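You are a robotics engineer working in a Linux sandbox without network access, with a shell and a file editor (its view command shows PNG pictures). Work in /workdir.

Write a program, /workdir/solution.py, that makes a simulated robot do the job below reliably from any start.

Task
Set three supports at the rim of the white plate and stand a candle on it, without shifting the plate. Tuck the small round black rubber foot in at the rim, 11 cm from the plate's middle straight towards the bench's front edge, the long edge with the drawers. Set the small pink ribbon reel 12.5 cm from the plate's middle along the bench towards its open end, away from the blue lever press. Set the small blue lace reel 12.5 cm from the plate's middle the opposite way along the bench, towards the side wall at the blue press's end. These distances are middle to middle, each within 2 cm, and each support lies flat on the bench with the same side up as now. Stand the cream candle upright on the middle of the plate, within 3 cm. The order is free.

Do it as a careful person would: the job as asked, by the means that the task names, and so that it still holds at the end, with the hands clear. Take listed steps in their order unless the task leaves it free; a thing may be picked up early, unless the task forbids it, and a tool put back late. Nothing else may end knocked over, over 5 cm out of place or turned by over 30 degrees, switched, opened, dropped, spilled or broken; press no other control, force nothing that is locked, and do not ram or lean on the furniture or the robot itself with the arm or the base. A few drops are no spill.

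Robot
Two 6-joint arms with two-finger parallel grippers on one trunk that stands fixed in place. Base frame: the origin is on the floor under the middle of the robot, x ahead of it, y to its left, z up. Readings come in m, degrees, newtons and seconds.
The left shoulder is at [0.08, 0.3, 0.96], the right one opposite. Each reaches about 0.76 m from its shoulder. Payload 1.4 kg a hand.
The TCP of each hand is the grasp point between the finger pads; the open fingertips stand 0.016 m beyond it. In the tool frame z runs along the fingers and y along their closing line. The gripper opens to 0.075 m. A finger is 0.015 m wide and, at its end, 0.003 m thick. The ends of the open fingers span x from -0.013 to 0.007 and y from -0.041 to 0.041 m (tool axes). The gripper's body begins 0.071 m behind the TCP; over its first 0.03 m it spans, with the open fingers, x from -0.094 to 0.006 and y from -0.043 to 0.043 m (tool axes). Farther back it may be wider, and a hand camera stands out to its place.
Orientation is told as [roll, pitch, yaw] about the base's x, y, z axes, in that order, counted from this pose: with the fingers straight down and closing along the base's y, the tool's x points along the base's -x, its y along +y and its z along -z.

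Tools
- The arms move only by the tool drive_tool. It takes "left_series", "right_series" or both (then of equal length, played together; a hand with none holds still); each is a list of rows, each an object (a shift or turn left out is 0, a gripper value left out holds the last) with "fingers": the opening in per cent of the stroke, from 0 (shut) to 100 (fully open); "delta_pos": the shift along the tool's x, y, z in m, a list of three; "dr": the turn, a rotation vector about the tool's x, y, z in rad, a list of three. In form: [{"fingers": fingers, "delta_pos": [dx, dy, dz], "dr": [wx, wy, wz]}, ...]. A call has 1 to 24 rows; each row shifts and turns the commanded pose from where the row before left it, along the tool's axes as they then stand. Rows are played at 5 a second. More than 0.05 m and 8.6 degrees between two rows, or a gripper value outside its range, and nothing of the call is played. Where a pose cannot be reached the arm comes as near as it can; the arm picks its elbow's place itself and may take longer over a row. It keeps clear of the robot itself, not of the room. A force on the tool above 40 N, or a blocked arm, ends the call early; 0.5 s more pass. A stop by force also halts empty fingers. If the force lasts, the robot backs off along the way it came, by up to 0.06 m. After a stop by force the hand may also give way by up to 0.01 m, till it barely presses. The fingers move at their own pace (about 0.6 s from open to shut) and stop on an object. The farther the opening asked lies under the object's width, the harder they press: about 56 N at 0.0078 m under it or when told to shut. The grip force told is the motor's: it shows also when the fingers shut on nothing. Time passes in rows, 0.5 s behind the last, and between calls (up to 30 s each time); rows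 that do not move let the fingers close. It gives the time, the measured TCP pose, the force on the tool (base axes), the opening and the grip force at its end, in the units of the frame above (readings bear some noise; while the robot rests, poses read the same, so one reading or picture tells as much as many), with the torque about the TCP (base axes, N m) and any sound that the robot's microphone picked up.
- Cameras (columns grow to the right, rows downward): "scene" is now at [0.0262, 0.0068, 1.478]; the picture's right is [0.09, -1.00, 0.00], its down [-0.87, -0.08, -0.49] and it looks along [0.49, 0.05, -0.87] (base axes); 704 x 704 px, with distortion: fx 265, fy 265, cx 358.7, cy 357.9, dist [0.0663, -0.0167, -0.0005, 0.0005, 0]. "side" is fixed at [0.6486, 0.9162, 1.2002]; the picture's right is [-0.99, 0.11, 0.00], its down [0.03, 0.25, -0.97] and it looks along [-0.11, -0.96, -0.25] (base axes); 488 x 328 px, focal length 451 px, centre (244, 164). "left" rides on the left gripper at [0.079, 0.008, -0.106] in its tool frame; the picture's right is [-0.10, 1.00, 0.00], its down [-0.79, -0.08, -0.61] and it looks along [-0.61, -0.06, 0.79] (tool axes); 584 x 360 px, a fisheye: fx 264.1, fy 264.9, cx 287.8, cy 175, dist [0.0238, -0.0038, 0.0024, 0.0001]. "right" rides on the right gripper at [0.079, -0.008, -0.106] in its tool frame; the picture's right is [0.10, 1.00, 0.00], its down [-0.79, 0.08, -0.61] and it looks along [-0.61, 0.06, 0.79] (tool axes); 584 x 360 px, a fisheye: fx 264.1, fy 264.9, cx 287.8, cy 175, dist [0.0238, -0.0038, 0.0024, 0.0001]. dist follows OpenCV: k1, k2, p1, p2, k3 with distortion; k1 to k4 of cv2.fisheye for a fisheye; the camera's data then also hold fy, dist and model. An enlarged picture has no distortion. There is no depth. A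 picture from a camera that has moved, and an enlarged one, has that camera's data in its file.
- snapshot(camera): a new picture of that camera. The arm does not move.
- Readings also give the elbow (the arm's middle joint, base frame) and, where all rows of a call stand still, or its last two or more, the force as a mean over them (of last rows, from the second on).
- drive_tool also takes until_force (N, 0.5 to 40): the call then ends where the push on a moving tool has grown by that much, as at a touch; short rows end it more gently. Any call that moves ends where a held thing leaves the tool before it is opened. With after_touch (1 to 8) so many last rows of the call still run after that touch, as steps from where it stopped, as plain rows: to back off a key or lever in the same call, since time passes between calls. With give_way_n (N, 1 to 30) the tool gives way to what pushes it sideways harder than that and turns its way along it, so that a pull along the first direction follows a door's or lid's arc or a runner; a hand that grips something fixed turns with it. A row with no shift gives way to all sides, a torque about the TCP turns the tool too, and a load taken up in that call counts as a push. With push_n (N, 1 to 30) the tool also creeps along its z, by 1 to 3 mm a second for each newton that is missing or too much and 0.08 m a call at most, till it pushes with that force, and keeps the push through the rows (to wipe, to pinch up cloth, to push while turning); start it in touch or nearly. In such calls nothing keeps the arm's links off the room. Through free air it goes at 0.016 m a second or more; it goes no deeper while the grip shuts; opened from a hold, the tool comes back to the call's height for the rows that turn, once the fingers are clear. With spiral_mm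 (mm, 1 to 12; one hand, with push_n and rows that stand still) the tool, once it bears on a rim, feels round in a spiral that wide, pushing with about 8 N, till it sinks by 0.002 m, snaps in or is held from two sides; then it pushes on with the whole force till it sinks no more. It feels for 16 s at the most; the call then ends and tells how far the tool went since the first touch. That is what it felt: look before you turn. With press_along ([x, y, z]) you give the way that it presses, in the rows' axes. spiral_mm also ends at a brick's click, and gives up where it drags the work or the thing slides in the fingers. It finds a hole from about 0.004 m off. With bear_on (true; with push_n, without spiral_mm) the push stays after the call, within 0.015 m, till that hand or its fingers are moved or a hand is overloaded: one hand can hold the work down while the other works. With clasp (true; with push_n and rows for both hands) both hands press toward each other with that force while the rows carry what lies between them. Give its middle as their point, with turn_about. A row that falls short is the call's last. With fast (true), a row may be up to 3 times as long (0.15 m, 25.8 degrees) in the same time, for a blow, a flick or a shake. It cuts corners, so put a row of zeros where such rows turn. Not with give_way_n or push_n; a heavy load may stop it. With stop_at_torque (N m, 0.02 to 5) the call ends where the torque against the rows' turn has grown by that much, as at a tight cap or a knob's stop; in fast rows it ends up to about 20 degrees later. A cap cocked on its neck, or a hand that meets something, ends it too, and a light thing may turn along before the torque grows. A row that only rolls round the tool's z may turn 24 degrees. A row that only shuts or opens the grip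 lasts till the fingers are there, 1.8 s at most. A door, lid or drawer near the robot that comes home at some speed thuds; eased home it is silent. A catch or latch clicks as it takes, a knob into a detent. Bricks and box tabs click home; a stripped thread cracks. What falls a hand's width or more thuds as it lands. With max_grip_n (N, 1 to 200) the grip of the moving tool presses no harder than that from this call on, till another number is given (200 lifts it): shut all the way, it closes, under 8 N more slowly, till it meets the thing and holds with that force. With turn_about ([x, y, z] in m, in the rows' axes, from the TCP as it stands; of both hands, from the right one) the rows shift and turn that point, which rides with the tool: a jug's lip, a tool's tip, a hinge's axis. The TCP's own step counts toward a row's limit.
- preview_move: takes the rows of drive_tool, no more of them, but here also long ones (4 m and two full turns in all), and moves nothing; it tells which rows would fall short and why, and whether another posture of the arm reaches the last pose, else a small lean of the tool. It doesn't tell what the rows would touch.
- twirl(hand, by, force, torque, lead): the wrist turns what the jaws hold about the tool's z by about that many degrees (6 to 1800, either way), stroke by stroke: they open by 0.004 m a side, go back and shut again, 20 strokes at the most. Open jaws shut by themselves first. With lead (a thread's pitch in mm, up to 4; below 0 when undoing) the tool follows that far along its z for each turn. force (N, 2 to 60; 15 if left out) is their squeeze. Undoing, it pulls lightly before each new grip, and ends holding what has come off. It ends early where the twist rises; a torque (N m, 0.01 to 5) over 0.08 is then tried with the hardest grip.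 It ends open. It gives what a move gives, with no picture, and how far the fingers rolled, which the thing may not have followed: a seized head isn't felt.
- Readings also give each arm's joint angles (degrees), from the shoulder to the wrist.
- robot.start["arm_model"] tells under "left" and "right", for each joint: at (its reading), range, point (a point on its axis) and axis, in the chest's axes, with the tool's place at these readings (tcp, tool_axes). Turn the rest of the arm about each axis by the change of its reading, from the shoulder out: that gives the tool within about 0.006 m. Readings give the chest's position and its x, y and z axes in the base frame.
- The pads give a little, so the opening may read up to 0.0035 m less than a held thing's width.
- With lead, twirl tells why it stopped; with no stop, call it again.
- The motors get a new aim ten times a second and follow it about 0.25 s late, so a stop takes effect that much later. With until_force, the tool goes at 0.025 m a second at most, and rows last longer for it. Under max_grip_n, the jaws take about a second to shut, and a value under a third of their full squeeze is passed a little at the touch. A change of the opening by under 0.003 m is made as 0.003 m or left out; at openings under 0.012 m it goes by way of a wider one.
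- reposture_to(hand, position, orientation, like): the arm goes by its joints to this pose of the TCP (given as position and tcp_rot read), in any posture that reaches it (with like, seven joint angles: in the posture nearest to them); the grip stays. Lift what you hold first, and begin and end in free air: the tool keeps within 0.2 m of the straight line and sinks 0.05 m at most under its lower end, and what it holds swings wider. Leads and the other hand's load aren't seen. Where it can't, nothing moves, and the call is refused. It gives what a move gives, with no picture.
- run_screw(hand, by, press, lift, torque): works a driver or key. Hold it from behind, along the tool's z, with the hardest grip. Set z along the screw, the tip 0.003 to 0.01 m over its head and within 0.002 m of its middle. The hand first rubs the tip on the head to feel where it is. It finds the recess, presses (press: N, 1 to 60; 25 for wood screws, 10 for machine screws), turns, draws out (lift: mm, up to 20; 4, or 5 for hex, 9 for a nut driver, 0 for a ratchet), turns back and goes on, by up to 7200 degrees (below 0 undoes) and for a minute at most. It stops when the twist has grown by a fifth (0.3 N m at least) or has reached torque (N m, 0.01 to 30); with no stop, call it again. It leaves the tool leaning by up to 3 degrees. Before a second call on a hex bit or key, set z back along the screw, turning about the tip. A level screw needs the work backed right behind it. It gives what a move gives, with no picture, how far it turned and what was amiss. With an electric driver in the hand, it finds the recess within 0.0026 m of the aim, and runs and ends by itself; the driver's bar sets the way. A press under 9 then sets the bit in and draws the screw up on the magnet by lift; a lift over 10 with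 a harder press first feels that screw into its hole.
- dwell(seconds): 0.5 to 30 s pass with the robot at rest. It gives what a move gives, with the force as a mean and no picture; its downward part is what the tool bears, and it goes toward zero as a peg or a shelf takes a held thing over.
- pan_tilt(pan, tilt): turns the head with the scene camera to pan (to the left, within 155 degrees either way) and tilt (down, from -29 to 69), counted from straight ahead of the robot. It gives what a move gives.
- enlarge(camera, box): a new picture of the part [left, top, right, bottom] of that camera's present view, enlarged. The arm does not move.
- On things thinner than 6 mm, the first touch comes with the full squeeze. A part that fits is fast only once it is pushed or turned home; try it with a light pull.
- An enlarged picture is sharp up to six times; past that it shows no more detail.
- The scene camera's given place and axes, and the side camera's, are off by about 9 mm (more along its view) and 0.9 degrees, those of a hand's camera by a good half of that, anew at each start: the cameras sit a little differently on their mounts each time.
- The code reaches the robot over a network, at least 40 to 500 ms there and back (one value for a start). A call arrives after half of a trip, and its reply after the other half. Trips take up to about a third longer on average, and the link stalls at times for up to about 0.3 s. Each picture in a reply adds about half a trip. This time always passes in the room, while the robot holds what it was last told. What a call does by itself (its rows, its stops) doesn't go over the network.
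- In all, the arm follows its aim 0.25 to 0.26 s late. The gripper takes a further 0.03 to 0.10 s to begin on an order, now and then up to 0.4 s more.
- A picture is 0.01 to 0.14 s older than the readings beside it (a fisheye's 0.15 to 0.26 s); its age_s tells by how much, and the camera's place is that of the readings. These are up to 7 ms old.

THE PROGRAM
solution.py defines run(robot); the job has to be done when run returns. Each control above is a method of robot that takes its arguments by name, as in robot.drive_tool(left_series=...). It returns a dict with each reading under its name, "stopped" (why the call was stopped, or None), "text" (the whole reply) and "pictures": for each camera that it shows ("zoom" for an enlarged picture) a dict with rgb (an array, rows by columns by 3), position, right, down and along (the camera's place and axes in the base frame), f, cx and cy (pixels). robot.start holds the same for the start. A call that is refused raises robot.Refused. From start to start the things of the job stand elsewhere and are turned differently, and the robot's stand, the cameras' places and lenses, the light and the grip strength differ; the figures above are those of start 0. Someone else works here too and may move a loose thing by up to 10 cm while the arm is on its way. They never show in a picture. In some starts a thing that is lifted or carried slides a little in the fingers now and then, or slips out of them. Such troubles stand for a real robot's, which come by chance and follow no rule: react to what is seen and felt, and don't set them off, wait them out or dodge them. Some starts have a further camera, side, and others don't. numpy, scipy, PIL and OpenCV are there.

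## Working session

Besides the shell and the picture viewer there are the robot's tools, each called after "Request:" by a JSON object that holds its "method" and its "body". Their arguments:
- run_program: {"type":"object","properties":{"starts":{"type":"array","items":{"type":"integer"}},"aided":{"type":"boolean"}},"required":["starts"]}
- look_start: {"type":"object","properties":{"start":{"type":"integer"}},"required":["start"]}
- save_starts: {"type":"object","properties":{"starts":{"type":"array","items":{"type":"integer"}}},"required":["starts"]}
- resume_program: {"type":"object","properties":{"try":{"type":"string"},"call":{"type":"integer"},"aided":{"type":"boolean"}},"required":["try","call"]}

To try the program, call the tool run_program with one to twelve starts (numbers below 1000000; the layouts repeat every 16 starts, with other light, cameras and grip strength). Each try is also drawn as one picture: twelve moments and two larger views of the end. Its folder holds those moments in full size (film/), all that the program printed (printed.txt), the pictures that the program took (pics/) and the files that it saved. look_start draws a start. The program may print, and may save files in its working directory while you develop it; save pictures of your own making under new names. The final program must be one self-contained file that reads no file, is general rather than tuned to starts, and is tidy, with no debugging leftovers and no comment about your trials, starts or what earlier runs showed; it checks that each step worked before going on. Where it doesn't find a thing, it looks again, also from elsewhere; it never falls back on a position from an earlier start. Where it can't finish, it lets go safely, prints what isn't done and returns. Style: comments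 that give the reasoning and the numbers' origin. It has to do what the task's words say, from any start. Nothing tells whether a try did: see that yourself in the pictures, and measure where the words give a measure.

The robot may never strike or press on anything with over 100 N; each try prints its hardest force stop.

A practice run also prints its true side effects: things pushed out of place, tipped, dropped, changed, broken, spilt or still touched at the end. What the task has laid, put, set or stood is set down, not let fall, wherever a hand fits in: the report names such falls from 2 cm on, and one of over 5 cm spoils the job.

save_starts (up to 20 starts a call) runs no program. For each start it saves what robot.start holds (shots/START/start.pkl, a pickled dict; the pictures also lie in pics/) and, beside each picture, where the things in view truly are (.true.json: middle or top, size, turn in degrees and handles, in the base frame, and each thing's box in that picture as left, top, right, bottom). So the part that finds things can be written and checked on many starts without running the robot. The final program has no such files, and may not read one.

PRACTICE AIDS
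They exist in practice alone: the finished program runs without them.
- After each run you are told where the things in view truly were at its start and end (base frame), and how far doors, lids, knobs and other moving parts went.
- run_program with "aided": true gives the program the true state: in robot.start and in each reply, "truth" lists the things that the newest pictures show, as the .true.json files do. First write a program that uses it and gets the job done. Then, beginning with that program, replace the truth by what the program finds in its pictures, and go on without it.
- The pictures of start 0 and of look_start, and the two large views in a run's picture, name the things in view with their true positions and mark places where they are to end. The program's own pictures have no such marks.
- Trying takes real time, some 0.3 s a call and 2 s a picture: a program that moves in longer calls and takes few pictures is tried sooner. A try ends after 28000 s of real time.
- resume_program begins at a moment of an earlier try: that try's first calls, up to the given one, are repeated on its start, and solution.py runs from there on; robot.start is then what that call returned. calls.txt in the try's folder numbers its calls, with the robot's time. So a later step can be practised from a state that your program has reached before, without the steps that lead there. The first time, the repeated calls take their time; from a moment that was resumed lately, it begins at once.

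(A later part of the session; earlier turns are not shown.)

```bash
cd /workdir && cat src/c_bench.py src/d_arm.py
```

```text
# ----------------------------------------------------------------------------------- the bench

class Bench:
    """What the head camera shows of the bench: the things' places, its edges and its clutter."""

    CELL = 0.006
    CORNER = np.array([0.18, -0.9, BENCH])      # the mapped space: all that the hands can reach
    CELLS = (140, 280, 32)
    TALLEST = 0.13                              # nothing within reach stands higher

    def __init__(self, robot):
        self.robot, self.at = robot, {}

    def survey(self, pan=0):
        """Maps the bench anew. What isn't seen now has no place in the map."""
        self.robot.pan_tilt(pan=pan, tilt=50)       # at this tilt the bench is mid-picture
        middle = np.array([0.55, 0.0, BENCH])
        whole = self.view(self.robot.snapshot(camera="scene")["pictures"]["scene"]).balance(middle)
        area = grid(np.arange(0.3, 0.9, 0.007), np.arange(-0.5, 0.5, 0.007), [BENCH])
        plate, score = search(whole, whole.likeness(PLATE), PLATE, area.reshape(-1, 3))
        if score < 0.4:
            raise Setback("the plate is not in sight")
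        views = [whole]
        for aside in (0.0, 0.36, -0.36):        # three close views that overlap
            point = plate + [-0.06, aside, 0]
            reply = self.robot.enlarge(camera="scene", box=whole.box(point, 0.28))
            views.append(self.view(reply["pictures"]["zoom"]).balance(point))
        plate = fit(views[1], views[1].likeness(PLATE), PLATE, plate, lean=0.016).base
        # The plate's known size tells its range, and so how far off the camera's given place is.
        error = (plate - whole.origin) * (BENCH - plate[2]) / (plate[2] - whole.origin[2])
        for view in views:
            view.origin = view.origin + error
        self.at = {PLATE: plate + error}
        self.find_edges(whole)
        for name in GOALS:
            self.find(name, views[1:])
        self.map_clutter(whole)

    @staticmethod
    def view(picture):
        axes = np.c_[picture["right"], picture["down"], picture["along"]]
        return View(picture, np.array(picture["position"], float), axes)

    def find_edges(self, view):
        """The front edge and the open end are the lines where the wood gives way to the white
        drawers and to the paler floor."""
        plate = self.at[PLATE]

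        def edge(outward, length, offsets):
            lines = plate + offsets[:, None, None] * outward + length
            paleness = np.nan_to_num(np.clip(view.sample(view.blue, lines), -0.1, 0.25))
            step = np.median(paleness[3:] - paleness[:-3], axis=1)
            return step.max(), offsets[step.argmax() + 1]

        found = []
        for angle in np.radians(np.arange(-20, 20.1, 0.5)):
            front = np.array([-np.cos(angle), -np.sin(angle), 0])
            length = np.linspace(-0.35, 0.35, 71)[:, None] * np.cross(front, UP)
            lines = plate + np.arange(0.13, 0.42, 0.003)[:, None, None] * front + length
            profile = np.nan_to_num(np.clip(view.sample(view.blue, lines), -0.1, 0.25)).mean(1)
            found.append((np.sum(np.diff(profile) ** 2), angle))
        angle = max(found)[1]
        self.front = np.array([-np.cos(angle), -np.sin(angle), 0])
        self.along = np.cross(self.front, UP)
        spread = np.linspace(-1, 1, 61)[:, None]
        self.to_front = edge(self.front, 0.3 * spread * self.along, np.arange(0.13, 0.42, 0.003))[1]
        self.to_end = edge(self.along, 0.2 * spread * self.front, np.arange(0.15, 0.8, 0.004))[1]
        self.corner = plate + self.to_front * self.front + self.to_end * self.along

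    def inside(self, points):
        """How far the points lie within the bench's front edge and open end."""
        return np.minimum((self.corner - points) @ self.front, (self.corner - points) @ self.along)

    def rest(self, points):
        """The points brought to the level that a thing rests on there."""
        level = BENCH + PLATE_FLOOR * (apart(points, self.at[PLATE]) < PLATE_WELL)
        return points * FLAT + np.multiply.outer(level, UP)

    def find(self, name, views):
        """Searches the whole bench top for a thing that stands upright, and maps it if found."""
        shape = SHAPES[name]
        step = 1.2 * shape.probe
        bases = grid(np.arange(0.2, 0.85, step), np.arange(-0.7, 0.7, step), [BENCH]).reshape(-1, 3)
        bases = self.rest(bases[self.inside(bases) > -0.01])
        best = (0.65 if name == CANDLE else 0.35), None
        for view in views:
            like = view.likeness(name)
            spots = sieve(view, like, name, bases)
            # Look-alikes among the clutter have no bare wood round them.
            ring = view.sample(view.foreign(), spots[:, None] + circle(shape.radius + 0.012))
            bare = np.nan_to_num(ring, nan=1).mean(1) < 0.65
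            on_plate = apart(spots, self.at[PLATE]) < PLATE_WELL
            base, score = search(view, like, name, spots[bare | on_plate])
            if score > best[0]:
                best = score, (view, like, name, base)
        if best[1]:
            found = fit(*best[1], shift=(0.01, 0.01, 0.001), lean=0.016)
            if found.agree > 0.4:
                self.at[name] = self.rest(found.base)

    def map_clutter(self, view):
        """Anything foreign is taken to be as tall as its picture allows, which errs on the safe
        side. The map holds each cell's distance from that."""
        known = np.zeros_like(view.blind)
        for name, base in self.at.items():
            view.cover(known, cylinder(name, base, spare=0.012))
        other = cv2.morphologyEx(view.foreign() * (known == 0), cv2.MORPH_OPEN, np.ones((3, 3)))
        cells = self.CORNER + self.CELL * grid(*map(np.arange, self.CELLS))
        full = view.sample(other, cells) > 0.5
        full &= (self.inside(cells) > 0.015) & (cells[..., 2] < BENCH + self.TALLEST)
        full = np.logical_and.accumulate(full, axis=2)      # things stand on the bench
        self.clutter = ndimage.distance_transform_edt(~full, self.CELL) - self.CELL / 2

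    def gap(self, points, but=()):
        """The distance from each point to the nearest thing on the bench."""
        index = np.moveaxis((points - self.CORNER) / self.CELL, -1, 0)
        gap = ndimage.map_coordinates(self.clutter, index, order=1, mode="nearest")
        for name, base in self.at.items():
            if name not in but:
                wick = 0.01 if name == CANDLE else 0.0
                beside = apart(points, base) - SHAPES[name].radius
                over = points[..., 2] - base[2] - SHAPES[name].height - wick
                outside = np.hypot(np.maximum(beside, 0), np.maximum(over, 0))
                gap = np.minimum(gap, outside + np.minimum(np.maximum(beside, over), 0))
        return gap

    def goal(self, name):
        to_front, to_end = GOALS[name][0]
        return self.rest(self.at[PLATE] + to_front * self.front + to_end * self.along)


# ------------------------------------------------------------------------------------ the arms
# A pose is [x, y, z, heading, tilt] of the true TCP in the map: the fingers lean forward by tilt
# degrees, towards the heading, and close along a level line.

def attitude(pose):
    """The tool's axes, as columns."""
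    heading, tilt = np.radians(pose[..., 3:4]), np.radians(pose[..., 4:5])
    ahead = np.concatenate([np.cos(heading), np.sin(heading), 0 * heading], -1)
    x = -ahead * np.cos(tilt) - UP * np.sin(tilt)
    z = ahead * np.sin(tilt) - UP * np.cos(tilt)
    return np.stack([x, np.cross(z, x), z], -1)


def shifted(pose, shift):
    shift = np.asarray(shift)
    return pose + np.concatenate([shift, np.zeros(shift.shape[:-1] + (2,))], -1)


def backed_off(pose, distance):
    return shifted(pose, -distance * attitude(pose)[..., 2])


def finger(opening, side):
    """Points on a finger in tool axes, as the cameras show it: a wedge, straight on the hand
    camera's side and flaring on the other."""
    points = []
    for z in (0.016, 0.010, 0.004, -0.002, -0.009, -0.016, -0.024, -0.034, -0.046):
        near = 0.007 + 0.05 * (0.016 - z)
        far = np.interp(z, [-0.046, -0.031, -0.012, 0.016], [-0.09, -0.049, -0.029, -0.006])
        thick = 0.003 + 0.33 * (0.016 - z)
        for share in np.linspace(0, 1, 2 + int((near - far) / 0.02)):
            y = opening / 2 + max(0.003, thick * (1 - 0.6 * share))
            points.append([near + share * (far - near), side * y, z])
    return np.array(points)


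def hand(opening):
    """Balls (x, y, z, radius) in tool axes that stand for the hand; the fingers' come last."""
    root = opening / 2 + 0.028
    balls = [[x, y, z, 0.005] for x in np.linspace(-0.089, 0.007, 5) for y in (-0.04, 0, 0.04)
             for z in (-0.06, -0.09)]                                               # body
    balls += [[x, y, -0.056, 0.005] for x in (-0.02, 0.007) for y in (-root, root)]  # finger roots
    balls += [[-0.044, 0, z, 0.04] for z in (-0.12, -0.16, -0.2, -0.24)]            # motor, wrist
    balls += [[x, 0, -0.118, 0.012] for x in (0.02, 0.04, 0.06)]                    # camera stalk
    balls += [[0.088, y, -0.118, 0.017] for y in (-0.008, 0.008)]                   # camera
    fingers = np.r_[finger(opening, 1), finger(opening, -1)]
    balls = np.r_[balls, np.c_[fingers, np.zeros(len(fingers))]]
    balls[:, 3] += 0.03 * np.linalg.norm(balls[:, :3] - [0, 0, 0.016], axis=1)  # 1.7 deg of doubt
    return balls, len(balls) - len(fingers)


class Arm:
    """One arm, with a running estimate (a Kalman filter) of how far its readings are off."""

    def __init__(self, robot, side):
        self.robot, self.side = robot, side
        sign = 1 if side == "left" else -1
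        self.shoulder = np.array([0.06, 0.3 * sign, 0.96])      # on its upright axis
        self.parked = np.array([0.27, 0.58 * sign, 1.04, 50 * sign, 20])    # out of the head's view
        self.shift = np.zeros(3)        # true place less the reading
        self.twist = np.zeros(3)        # true axes against the reading: about fixed in the tool
        self.doubt = np.diag([0.015] * 3 + [0.05] * 3) ** 2     # covariance of the two
        self.mount = None               # how far the camera sits from its given place
        self.last_sighted = None
        self.holding = None
        self.note(robot.start)
        self.aim = self.read_axes       # the commanded axes, which the rows count from

    def note(self, reply):
        angles = reply[f"{self.side}_tcp_rot"]
        self.read_place = np.array(reply[f"{self.side}_position"], float)
        self.read_axes = Rotation.from_euler("xyz", angles, degrees=True).as_matrix() * [-1, 1, -1]
        self.width = reply[f"{self.side}_width"]

    @property
    def place(self):
        return self.read_place + self.shift

    @property
    def axes(self):
        return self.read_axes @ Rotation.from_rotvec(self.twist).as_matrix()

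    @property
    def pose(self):
        _, y, z = self.axes.T
        heading = np.arctan2(-y[0], y[1])
        tilt = np.arctan2(z[0] * np.cos(heading) + z[1] * np.sin(heading), -z[2])
        return np.r_[self.place, np.degrees([heading, tilt])]

    def as_read(self, pose):
        """What the readings will be when the tool is truly at the pose."""
        untwist = Rotation.from_rotvec(-self.twist).as_matrix()
        return pose[..., :3] - self.shift, attitude(pose) @ untwist

    def bearing(self, point):
        """The heading that keeps the hand in line with the arm."""
        way = point[..., :3] - self.shoulder
        return np.degrees(np.arctan2(way[..., 1], way[..., 0]))

    def strain(self, pose):
        """A cost that is 0 for an easy pose, about 5 at the arm's limits and huge beyond. The
        lengths are those of the arm model in robot.start: links of 0.264 and 0.252 m lead to the
        wrist's first axis, 0.074 m more to its second, and the TCP lies off that."""
        place, axes = self.as_read(pose)
        wrist = place - self.shoulder - axes @ [0.0441, 0, 0.1665]
        outward = unit(wrist * FLAT)
        dip = np.arctan2(axes[..., 2, 2], np.sum(axes[..., 2] * outward, -1))
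        out = np.sum(wrist * outward, -1) - 0.02 - 0.074 * np.cos(dip)
        up = wrist[..., 2] - 0.074 * np.sin(dip)
        span = np.hypot(out, up)
        cosine = (span ** 2 + 0.252 ** 2 - 0.264 ** 2) / (2 * 0.252 * span)
        forearm = np.arctan2(up, out) - np.arccos(np.clip(cosine, -1, 1))
        bend = np.abs(np.degrees(forearm - dip) - 14)       # the wrist's reading; it stops at 88
        near_limit = np.maximum.reduce([(span - 0.487) / 0.024, (bend - 75) / 10,
                                        (0.2 - out) / 0.1, 0 * span])
        return 5 * near_limit ** 2 + 300 * np.maximum(near_limit - 1, 0)

    def aloft(self, pose):
        """A pose over the given one, where all of the hand clears whatever stands on the bench."""
        balls, _ = hand(STROKE)
        lowest = np.min(balls[:, :3] @ attitude(pose)[2] - balls[:, 3])
        pose = shifted(pose, UP * max(BENCH + Bench.TALLEST + 0.005 - lowest - pose[2], 0))
        drawn_in = np.arange(0, 0.3, 0.01)
        poses = shifted(pose, drawn_in[:, None] * unit((self.shoulder - pose[:3]) * FLAT))
        return poses[np.argmin(self.strain(poses) + 60 * drawn_in)]

    def drive(self, rows, **options):
        for first in range(0, len(rows), 24):
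            series = {f"{self.side}_series": rows[first:first + 24]}
            reply = self.robot.drive_tool(**series, **options)
            self.note(reply)
            if reply["stopped"] or "out of reach" in reply["text"]:
                self.aim = self.read_axes
                raise Setback(f"{self.side} arm: {reply['stopped'] or 'out of reach'}")

    def move(self, *poses, step=0.035, settle=0):
        """Goes through the poses in straight lines, step metres a row. The soft joints stop short,
        so with settle the remaining error is driven out up to that many times."""
        place, axes, rows = self.read_place, self.read_axes, []
        for next_place, next_axes in map(self.as_read, poses):
            way, turn = next_place - place, Rotation.from_matrix(next_axes @ axes.T).as_rotvec()
            length = np.linalg.norm(way)
            count = int(max(length / step, np.linalg.norm(turn) / min(4 * step, 0.13))) + 1
            for _ in range(count):
                rows.append({"delta_pos": (way @ self.aim / count).tolist(),
                             "dr": (turn @ self.aim / count).tolist()})
                self.aim = Rotation.from_rotvec(turn / count).as_matrix() @ self.aim
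            place, axes = next_place, next_axes
        self.drive(rows)
        turn = Rotation.from_matrix(self.read_axes.T @ axes).magnitude()
        if settle and (np.linalg.norm(self.read_place - place) > 0.0015 or turn > 0.03):
            self.move(poses[-1], step=step, settle=settle - 1)

    def open_to(self, width):
        self.drive([{"fingers": 100 * min(width / STROKE, 1)}, {}, {}])

    def park(self):
        self.move(self.aloft(self.pose), self.parked)

    def view_of(self, picture):
        """A picture from the hand's camera, set where that truly is."""
        view, turn = Bench.view(picture), self.axes @ self.read_axes.T
        view.origin = self.place + turn @ (view.origin - self.read_place) + self.axes @ self.mount
        view.axes = turn @ view.axes
        return view

    def enlarged(self, point, radius):
        """The camera's sharpest view of a ball round the point."""
        lens = View(self.lens, self.place + self.axes @ (self.lens_place + self.mount),
                    self.axes @ self.lens_axes)
        reply = self.robot.enlarge(camera=self.side, box=lens.box(point, radius))
        return self.view_of(reply["pictures"]["zoom"])

    def look(self, point, radius=None):
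        """A picture for finding things: all of it, or with radius the part round the point."""
        if radius:
            view = self.enlarged(point, radius)
        else:
            view = self.view_of(self.robot.snapshot(camera=self.side)["pictures"][self.side])
        for side in (1, -1):
            outer = finger(self.width + 0.003, side)
            inner = outer * [1, 0, 1] + [0, side * (self.width / 2 - 0.0015), 0]
            points = np.r_[outer, inner] + [0.001, 0, 0.002]
            view.cover(view.blind, self.place + points @ self.axes.T)
        return view.balance(point)

    def calibrate(self):
        """Finds the camera's true place on the hand from where it sees the fingertips."""
        self.lens = self.robot.snapshot(camera=self.side)["pictures"][self.side]
        given = Bench.view(self.lens)
        self.lens_place = (given.origin - self.read_place) @ self.read_axes
        self.lens_axes = self.read_axes.T @ given.axes
        self.mount, sightings = np.zeros(3), []
        for opening in (0.03, 0.06, STROKE):    # a dark ground spoils only some of these
            self.open_to(opening)
            view = self.enlarged(self.place + self.axes @ [0, 0, 0.016], 0.06)
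            for side in (1, -1):
                tip = self.place + self.axes @ [0.005, side * (self.width / 2 + 0.002), 0.016]
                pixel = fingertip(view, tip)
                if pixel is not None:
                    sightings.append((view, tip, self.axes, pixel))

        def misses(mount):      # in mm; the mount is known to lie within some 6 mm
            seen = [(view.project(tip - axes @ mount) - pixel) * 140 / view.picture["f"]
                    for view, tip, axes, pixel in sightings]
            return np.r_[np.ravel(seen), 0.3 * mount / 0.006]

        mount = least_squares(misses, np.zeros(3), loss="soft_l1", f_scale=0.3, x_scale=0.001).x
        if np.sum(np.abs(misses(mount)[:-3]).reshape(-1, 2).max(1) < 1) < 3:
            self.mount = None
            raise Setback(f"the {self.side} fingertips were not seen clearly")
        self.mount = mount

    def correct(self, name, base, found):
        """Updates the estimate from a thing found in a picture, whose true place is base. Gives
        False, and changes nothing, if no error of the arm's explains where it was found."""
        here = np.r_[self.place, base]
        if self.last_sighted is not None:
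            # Both the arm's error and the map's change by some 2 % of the way gone.
            way = np.linalg.norm(here - self.last_sighted)
            self.doubt += np.diag([0.0005 + 0.02 * way] * 3 + [0.001 + 0.025 * way] * 3) ** 2
        self.last_sighted = here
        slope = np.zeros((5, 6))
        slope[:3, :3] = np.eye(3)
        slope[:3, 3:] = np.cross(self.axes.T, found.base - self.place).T
        slope[3:, 3:] = self.axes[:2]
        miss = np.r_[base - found.base, np.cross(found.axis, UP)[:2]]
        floor = np.diag([0.0005] * 3 + [0.0006 / SHAPES[name].radius] * 2) ** 2
        spread = slope @ self.doubt @ slope.T + found.covariance[:5, :5] + floor
        if miss[:3] @ np.linalg.solve(spread[:3, :3] + np.eye(3) * 0.002 ** 2, miss[:3]) > 16:
            return False
        gain = self.doubt @ slope.T @ np.linalg.inv(spread)
        self.shift, self.twist = np.split(np.r_[self.shift, self.twist] + gain @ miss, 2)
        self.doubt = self.doubt - gain @ slope @ self.doubt
        return True


def measure(view, name, base, axis=UP, span=0.025, rise=0.015):
    """Finds a thing within span and rise of where it is expected; None if it isn't there."""
    like, step = view.likeness(name), 1.2 * SHAPES[name].probe
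    level, upward = np.arange(-span, span, step), np.arange(-rise, rise, step)
    guess, score = search(view, like, name, base + grid(level, level, upward).reshape(-1, 3), axis)
    if score < 0.3:
        return None
    found = fit(view, like, name, guess, axis)
    sound = found.seen > 0.3 and found.agree > 0.45
    return found if sound and len(sieve(view, like, name, found.base[None], found.axis)) else None
```

```bash
cd /workdir && cat src/e_plan.py src/f_job.py; cat my/debug.py; cat my/mk.sh my/lg.sh
```

```text
# ------------------------------------------------------------------------------------ planning
# A stance is a pose whose place is that of the thing's base instead of the TCP. The hold leads
# from the TCP to that base, in tool axes. A thing is set down at the tilt it was picked up at, so
# that it stays upright; only the heading may change. Far places are reached only at a steep
# tilt, which brings the camera under the hand close to the bench.

TILTS = np.arange(14.0, 73.0, 3.0)
SWINGS = np.arange(-72.0, 73.0, 8.0)    # headings, counted from the arm's own direction

Choice = namedtuple("Choice", "cost stance opening")
Plan = namedtuple("Plan", "cost arm name pick detour")


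def usual_hold(name, tilt):
    angle = np.radians(tilt)[..., None]
    down = np.sin(angle) * [1, 0, 0] + np.cos(angle) * [0, 0, 1]
    if name == CANDLE:      # above its middle, so that it hangs; higher where the camera dips
        return [-0.003, 0, 0.002] + down * np.interp(tilt, [55, 70], [0.072, 0.085])[..., None]
    # The pads' ends straddle the thing's middle, with their lowest corner just off the bench.
    corner = 0.006 * (np.sin(angle) + np.cos(angle))
    return [0.001, 0, 0.010] + down * (corner + (0.001 if name == FOOT else 0.003))


def tool_pose(stance, hold):
    return shifted(stance, -(attitude(stance) @ hold[..., None])[..., 0])


def crowding(gap):
    """The cost of a gap: 1 cm is ample for the corrected arm, 4 mm is tight, less is a risk."""
    return (np.maximum(0.010 - gap, 0) / 0.003) ** 2 + (np.maximum(0.025 - gap, 0) / 0.02) ** 2


def hand_gap(bench, name, pose, opening):
    """How near the hand comes to anything but the thing itself, or its body to the bench."""
    balls, body = hand(opening)
    points = pose[..., None, :3] + balls[:, :3] @ np.swapaxes(attitude(pose), -1, -2)
    gap = bench.gap(points, but=[name])
    gap[..., :body] = np.minimum(gap[..., :body], points[..., :body, 2] - BENCH)
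    return np.min(gap - balls[:, 3], -1)


def best_stances(arm, bench, name, spots, tilts, holds, spares):
    """For each tilt, the cheapest way to have the hand round the thing at one of the spots.
    spots and spares (of the opening, over the thing's width) are lists of (value, cost)."""
    bases = np.array([base for base, _ in spots])
    index = grid(np.arange(len(tilts)), np.arange(len(bases)), np.arange(len(SWINGS)))
    tilt, spot, swing = index.reshape(-1, 3).T
    stance = np.c_[bases[spot], arm.bearing(bases)[spot] + SWINGS[swing], tilts[tilt]]
    pose = tool_pose(stance, holds[tilt])
    cost = np.array([price for _, price in spots])[spot] + (SWINGS[swing] / 45) ** 2
    cost += np.maximum(arm.strain(shifted(pose, UP * (0.034 if name == CANDLE else 0.022))),
                       arm.strain(backed_off(pose, 0.08)))
    best = [Choice(np.inf, None, None)] * len(tilts)
    within = np.nonzero(cost < 60)[0]
    for spare, price in spares if len(within) else ():
        opening = min(2 * SHAPES[name].radius + spare, STROKE)
        gaps = [hand_gap(bench, name, backed_off(pose[within], back), opening) + spared
                for back, spared in ((0, 0), (0.02, 0), (0.045, -0.002), (0.08, -0.008))]
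        for i, total in zip(within, cost[within] + price + crowding(np.min(gaps, 0))):
            if total < best[tilt[i]].cost:
                best[tilt[i]] = Choice(total, stance[i], opening)
    return best


def places(arm, bench, name, tilts, holds, detour):
    """For each tilt, the best way to set the thing down at its goal or, as a detour, on free
    bench near that, from where it can be taken anew."""
    goal, plate = bench.goal(name), bench.at[PLATE]
    if detour:
        bases = plate + np.r_[circle(0.19, 16), circle(0.25, 20)]
        bases = bases[(bench.inside(bases) > 0.05) & ((bases - plate) @ bench.front > 0.05)]
        costs = 20 * apart(bases, goal) + crowding(bench.gap(bases, but=[name]) - 0.05)
    else:
        # Part of the tolerance may be spent on room for the fingers beside the rim, or on reach.
        # The reels get at least 4 mm, since at the goal itself they all but touch the rim.
        way = unit(((arm.shoulder if name == CANDLE else goal) - plate) * FLAT)
        offsets = np.array([0.004, 0.007, 0.010, 0.0125] if name != CANDLE else [0, 0.006, 0.012])
        bases = goal + offsets[:, None] * way
        free = bench.gap(bases, but=[name, PLATE]) - SHAPES[name].radius
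        costs = (offsets / 0.006) ** 2 + crowding(free)
    spares = [(0.027, 0), (0.016, 2)] if name == CANDLE else [(0.016, 0), (0.007, 1)]
    return best_stances(arm, bench, name, list(zip(bases, costs)), tilts, holds, spares)


def plan_for(arms, bench, name):
    """The cheapest way to move a thing to its goal, or towards it."""
    holds = usual_hold(name, TILTS)
    spares = [(0.027, 0), (0.018, 1.5), (0.011, 5)]
    # Small things get the most pad and the clearest view of the bench at a middling tilt.
    comfort = ((TILTS - (45 if name == CANDLE else 35)) / 20) ** 2
    picks = {arm: best_stances(arm, bench, name, [(bench.at[name], 0)], TILTS, holds, spares)
             for arm in arms}
    best = Plan(np.inf, None, name, None, False)
    for detour, price in ((False, 0), (True, 20)):
        for arm in arms:
            if price + min(pick.cost for pick in picks[arm]) < best.cost:
                ends = places(arm, bench, name, TILTS, holds, detour)
                for pick, end, extra in zip(picks[arm], ends, comfort + price):
                    if pick.cost + end.cost + extra < best.cost:
                        best = Plan(pick.cost + end.cost + extra, arm, name, pick, detour)
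    return best


def plan_route(arm, bench, name, hold, start, end):
    """Stances that carry the thing from start to just over end: as low as clears what is in the
    way, so that little happens if it slips, and round that if need be."""
    if name != CANDLE:      # come down a little wide of the rim
        end = shifted(end, 0.012 * unit((end[:3] - bench.at[PLATE]) * FLAT))
    sideways = np.cross(UP, unit(end[:3] - start[:3]))
    body = cylinder(name, np.zeros(3))[::2]
    share = np.linspace(0, 1, 16)[:, None]
    best = np.inf, None
    for height in (0.02, 0.03, 0.04, 0.05, 0.07, 0.1, 0.125):
        first, last = (np.r_[stance[:2], BENCH + height, stance[3:]] for stance in (start, end))
        for aside in (0, 0.04, -0.04, 0.08, -0.08, 0.14, -0.14):
            via = shifted((first + last) / 2, aside * sideways)
            path = np.r_[first + share * (via - first), via + share * (last - via)]
            pose, length = tool_pose(path, hold), 2 * apart(first, via)
            gap = np.minimum(hand_gap(bench, name, pose, 2 * SHAPES[name].radius),
                             bench.gap(path[:, None, :3] + body, but=[name]).min(1))
            cost = (np.mean(crowding(gap - 0.004)) * (length + 0.1) / 0.04      # it trails on the move
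                    + arm.strain(pose).max() + length / 0.03 + height / 0.015
                    + (max(height - 0.04, 0) / 0.008) ** 2
                    + 50 * np.mean(bench.inside(path[:, :3]) < 0.02))
            if cost < best[0]:
                stops = int(length / 2 / 0.1) + 1       # a look every 10 cm or less
                best = cost, [*np.linspace(first, via, stops, endpoint=False),
                              *np.linspace(via, last, stops + 1)]
    return best[1]


# ------------------------------------------------------------------------------------- the job

class Job:
    def __init__(self, robot):
        self.bench = Bench(robot)
        self.arms = [Arm(robot, "left"), Arm(robot, "right")]

    def clear_view(self):
        """The hands start down among the things: straight up, then in, and only then aside."""
        for arm in self.arms:
            up = shifted(arm.pose, UP * max(1.0 - arm.place[2], 0))     # an upright hand's limit
            arm.move(up, step=0.025)
            arm.move(np.r_[up[0] - 0.05, up[1], 1.04, up[3], 20], arm.parked)

    def calibrate(self, arm):
        """Holds the hand high, facing the plate, to see its fingertips and how it truly lies."""
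        plate = self.bench.at[PLATE]
        out = min(0.4, apart(plate, arm.shoulder) - 0.2) * unit((plate - arm.shoulder) * FLAT)
        arm.move(np.r_[(arm.shoulder + out)[:2], 1.02, arm.bearing(plate), 20], settle=1)
        arm.calibrate()
        found = measure(arm.look(plate, 0.17), PLATE, plate, span=0.06, rise=0.05)
        if not (found and arm.correct(PLATE, plate, found)):
            arm.mount = None
            raise Setback(f"the {arm.side} hand did not see the plate")
        arm.park()

    def pick(self, arm, name, choice):
        """Closes in along the fingers, looking and correcting on the way, and grips the thing."""
        base, shape = self.bench.at[name], SHAPES[name]
        hold = usual_hold(name, choice.stance[4])
        pose = tool_pose(choice.stance, hold)
        backs = (0.11, 0.05, 0) if name == CANDLE else (0.08, 0.035, 0)
        arm.open_to(choice.opening)
        arm.move(arm.aloft(backed_off(pose, backs[0])), settle=1)
        for back, step, span in zip(backs, (0.02, 0.012, 0.01), (0.03, 0.01, 0.008)):
            arm.move(backed_off(pose, back), step=step, settle=2)
            view = arm.look(base, None if name == CANDLE else 0.07)
            found = measure(view, name, base, span=span, rise=0.7 * span)
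            if not (found and arm.correct(name, base, found)):
                raise Setback(f"the {name} is not where it was")
        if np.linalg.norm(arm.place - pose[:3]) > 0.0015:
            arm.move(pose, settle=2)
        # 15 N holds any of them many times over (the candle weighs under 2 N) and dents nothing.
        arm.drive([{"fingers": 0}] + [{}] * 4, max_grip_n=25 if name == CANDLE else 15)
        arm.holding = name
        self.check_grip(arm)
        hold = (base - arm.place) @ arm.axes * [1, 0, 1]    # closing has centred it
        return hold, arm.pose[4]

    @staticmethod
    def check_grip(arm):
        width = 2 * SHAPES[arm.holding].radius      # the pads give; a reel is narrower at its band
        if not width - 0.008 < arm.width < width + 0.004:
            raise Setback(f"the {arm.holding} is not in the fingers")

    def inspect(self, arm, name, hold, tilt):
        """One picture shows how the thing sits in the fingers and, often, the plate. Gives the
        hold, and the tilt that brings the thing upright."""
        base = arm.place + arm.axes @ hold
        view = arm.look(base)
        upright = attitude(np.array([0, 0, 0, 0, tilt]))[2]
        found = measure(view, name, base, arm.axes @ upright, span=0.012)
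        if found and abs((found.base - arm.place) @ arm.axes[:, 1]) < 0.004:    # between the pads
            hold, axis = (found.base - arm.place) @ arm.axes, found.axis @ arm.axes
            seen = np.degrees(np.arctan2(-axis[0], -axis[2]))
            if abs(seen - tilt) > (5 if name == CANDLE else 15):    # less rights itself
                tilt = seen
        view.cover(view.blind, cylinder(name, arm.place + arm.axes @ hold, spare=0.003))
        plate = self.bench.at[PLATE]
        found = measure(view.balance(base), PLATE, plate)
        if found:
            arm.correct(PLATE, plate, found)
        return hold, tilt

    def carry(self, arm, name, hold, tilt, detour):
        """Carries the thing to just over its place, planning anew if it slides on the way."""
        for _ in range(6):
            planned = hold, tilt
            choice = places(arm, self.bench, name, np.array([tilt]), hold[None], detour)[0]
            if choice.cost > 60 and not detour:
                detour = True
                continue
            start = np.r_[arm.place + arm.axes @ hold, arm.pose[3], tilt]
            if choice.cost > 60:
                break
            for stance in plan_route(arm, self.bench, name, hold, start, choice.stance):
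                arm.move(tool_pose(stance, hold), step=0.015, settle=1)
                self.check_grip(arm)
                hold, tilt = self.inspect(arm, name, hold, tilt)
                if np.linalg.norm(hold - planned[0]) > 0.006 or tilt != planned[1]:
                    break
            else:
                return choice, hold
        here = self.bench.rest(arm.place + arm.axes @ hold)     # no way on: put it down here
        return Choice(0, np.r_[here, arm.pose[3], tilt], arm.width + 0.012), hold

    def set_down(self, arm, choice, hold):
        """Lowers the thing till it stands, lets go and backs away along the fingers."""
        pose = tool_pose(choice.stance, hold)
        arm.move(shifted(pose, 0.008 * UP), step=0.008, settle=2)
        heights = [arm.place[2]]
        for _ in range(12):     # the soft arm follows small steps well, till the thing touches
            arm.move(np.r_[pose[:2], arm.place[2] - 0.002, pose[3:]])
            heights.append(arm.place[2])
            stalled = len(heights) > 2 and heights[-3] - heights[-1] < 0.0015
            if stalled and heights[-1] < pose[2] + 0.004:
                break
        arm.move(shifted(arm.pose, 0.002 * UP))
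        arm.open_to(choice.opening)
        arm.holding = None
        arm.move(backed_off(shifted(pose, 0.003 * UP), 0.03), step=0.01)
        arm.move(backed_off(pose, 0.08), step=0.02)

    def transfer(self, plan):
        hold, tilt = self.pick(plan.arm, plan.name, plan.pick)
        choice, hold = self.carry(plan.arm, plan.name, hold, tilt, plan.detour)
        self.set_down(plan.arm, choice, hold)
        plan.arm.park()

    def get_clear(self):
        for arm in self.arms:
            if apart(arm.place, arm.parked) > 0.05:
                arm.open_to(max(arm.width + 0.01, 0.04))
                arm.holding = None
                arm.move(backed_off(arm.pose, 0.06), step=0.015)
                arm.park()

    def undone(self):
        """The things not seen well within their tolerance; 5 mm of it is kept for the map's error."""
        bench = self.bench
        return [name for name, (_, tolerance) in GOALS.items() if name not in bench.at
                or apart(bench.at[name], bench.goal(name)) > tolerance - 0.005]

    def run(self):
        self.clear_view()
        done = set()
        for _ in range(6):
            try:
                self.bench.survey()
                for arm in self.arms:
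                    if arm.mount is None:
                        self.calibrate(arm)
                plans = []
                for name in self.undone():
                    if name in self.bench.at:
                        plans.append(plan_for(self.arms, self.bench, name))
                        if plans[-1].cost < 20:
                            break
                if not plans:
                    break
                self.transfer(min(plans, key=lambda plan: plan.cost))
            except Setback as setback:
                print(f"Setback: {setback}.")
                self.get_clear()
        print("Not done:", self.undone())


def run(robot):
    Job(robot).run()


# ======== development hooks
import pickle, time, traceback
LOG=[]; TXT=[]; CLOCK=[0]
np.set_printoptions(suppress=True,linewidth=200,precision=1)
def say(*a): TXT.append('%6.1f '%CLOCK[0]+' '.join(str(x) for x in a))
class Spy:
    def __init__(s,r): s._r=r; s.start=r.start; s.Refused=r.Refused; s.n=0; s.truth={}
    def __getattr__(s,n):
        def f(**k):
            r=getattr(s._r,n)(**k); s.n+=1; CLOCK[0]=r.get('clock',CLOCK[0])
            for t in r.get('truth',[]):
                if 'centre' in t: s.truth[t['name']]=t
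            if r.get('stopped') or 'reach' in r['text'] or 'ound' in r['text'].replace('ound the',''): say('!!',s.n,n,r.get('stopped'),[l[:200] for l in r['text'].split('\n') if 'reach' in l or 'ound' in l])
            LOG.append((s.n,n,k,r)); return r
        return f
SPY=[None]; SEEN=[]
def wrap(owner,name):
    old=getattr(owner,name) if not isinstance(owner,dict) else owner[name]
    def deco(new):
        f=lambda *a,**k:new(old,*a,**k)
        if isinstance(owner,dict): owner[name]=f
        else: setattr(owner,name,f)
    return deco
G=globals()
@wrap(Arm,'move')
def _(old,s,*p,**k):
    if k.get('settle'):
        old(s,*p,**{**k,'settle':0}); again=k['settle']; k2={**k,'settle':again-1}
        pl,ax=s.as_read(p[-1]); turn=Rotation.from_matrix(s.read_axes.T@ax).magnitude()
    else: old(s,*p,**k); again=0
    pl,ax=s.as_read(p[-1]); r=LOG[-1][3]
    say('  #%d mv'%SPY[0].n,s.side[0],(p[-1][:3]*1000).round(),p[-1][3:].round(),'err',(s.read_place-pl)*1000,np.degrees(Rotation.from_matrix(s.read_axes@ax.T).as_rotvec()),'aim',np.degrees(Rotation.from_matrix(s.aim@s.read_axes.T).as_rotvec()),'F',r[s.side+'_wrist_force'],'w %.1f'%(s.width*1000),'st %.1f'%s.strain(p[-1]))
    if again and (np.linalg.norm(s.read_place-pl)>0.0015 or turn>0.03): s.move(p[-1],**k2)
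@wrap(Arm,'correct')
def _(old,s,n,b,f):
    ok=old(s,n,b,f); say('  cor',n,ok,'miss',(b-f.base)*1000,np.degrees(np.cross(f.axis,UP)[:2]),'shift',s.shift*1000,'twist',np.degrees(s.twist),'sd',np.sqrt(np.diag(s.doubt))*np.r_[[1000]*3,[57.3]*3]); return ok
@wrap(Arm,'calibrate')
def _(old,s):
    old(s); say('mount',s.side,s.mount*1000)
@wrap(G,'search')
def _(old,*a,**k):
    r=old(*a,**k); G['SCORE']=r[1]; return r
@wrap(G,'fit')
def _(old,*a,**k):
    r=old(*a,**k); G['FIT']=r; return r
@wrap(G,'measure')
def _(old,v,n,b,*a,**k):
    G['FIT']=None; r=old(v,n,b,*a,**k); f=G['FIT']
    say('  #%d see'%SPY[0].n,n,'OK' if r else 'NO','score %.2f'%SCORE,*(['seen %.2f agree %.2f'%(f.seen,f.agree),'d',(f.base-b)*1000,'lean',np.degrees(f.axis[:2]),'sd',np.sqrt(np.diag(f.covariance))[:5]*np.r_[[1000]*3,57.3,57.3]] if f else []))
    SEEN.append(dict(n=SPY[0].n,name=n,base=b,args=a,kw=k,origin=v.origin,axes=v.axes,blind=np.packbits(v.blind),ok=bool(r),fit=tuple(f) if f else None)); return r
@wrap(Bench,'survey')
def _(old,s,*a,**k):
    old(s,*a,**k); T={n:np.array(t['centre']) for n,t in SPY[0].truth.items()}; P=s.at[PLATE]
    say('#%d SURVEY'%SPY[0].n,(P[:2]*1000).round(),'ang %.1f'%np.degrees(np.arctan2(-s.front[1],-s.front[0])),*[f"{n[:4]} {((s.at[n]-s.goal(n))[:2]*1000).round() if n in s.at else None}"+(f" e{((s.at[n]-P)-(T[n]-T[PLATE]))[:2]*1000}" if n in T and n in s.at else '') for n in GOALS])
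@wrap(G,'plan_for')
def _(old,*a):
    t=time.time(); p=old(*a); say('PLAN',p.name,'%.1f'%p.cost,p.arm and p.arm.side,p.pick and ('pick %.1f'%p.pick.cost,p.pick.stance[3:].round(),round(p.pick.opening,3)),'detour' if p.detour else '','%.1fs'%(time.time()-t)); return p
@wrap(G,'plan_route')
def _(old,arm,b,n,h,s,e):
    r=old(arm,b,n,h,s,e); say(' ROUTE hold',h*1000,'end',(e[:3]-b.goal(n))*1000,e[3:].round(),'h %.3f'%(r[0][2]-BENCH),'len %.2f/%.2f'%(2*apart(r[0],r[len(r)//2]),apart(r[0],r[-1])),len(r)); return r
@wrap(Job,'set_down')
def _(old,s,arm,c,h,*a):
    say(' DOWN cost %.1f open %.3f'%(c.cost,c.opening),'hold',h*1000); return old(s,arm,c,h,*a)
@wrap(Job,'get_clear')
def _(old,s,*a):
    say('CLEAR'); return old(s,*a)
_run=run
def run(robot):
    SPY[0]=Spy(robot); t=time.time()
    try: _run(SPY[0])
    except Exception: traceback.print_exc(limit=-3)
    finally:
        say('END calls',SPY[0].n,'real %.0f'%(time.time()-t))
        open('log.txt','w').write('\n'.join(TXT)+'\n'); pickle.dump(dict(log=LOG,seen=SEEN,start=robot.start),open('log.pkl','wb'))
#!/bin/bash
cd /workdir; cat src/[a-f]_*.py > solution.py
[ "$1" = dev ] && cat my/debug.py >> solution.py
python3 -m py_compile solution.py && wc -l solution.py
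#!/bin/bash
# lg.sh run [from [to]] : compact log
awk -v a=${2:-0} -v b=${3:-99999} '$1>=a && $1<=b' /workdir/runs/$1/log.txt | sed -e 's/ aim \[[^]]*\]//' -e 's/ sd \[[^]]*\]//' -e 's/  */ /g' -e 's/\[ /[/g' -e 's/\.\]/]/g' -e 's/\. / /g' | cut -c1-200
```

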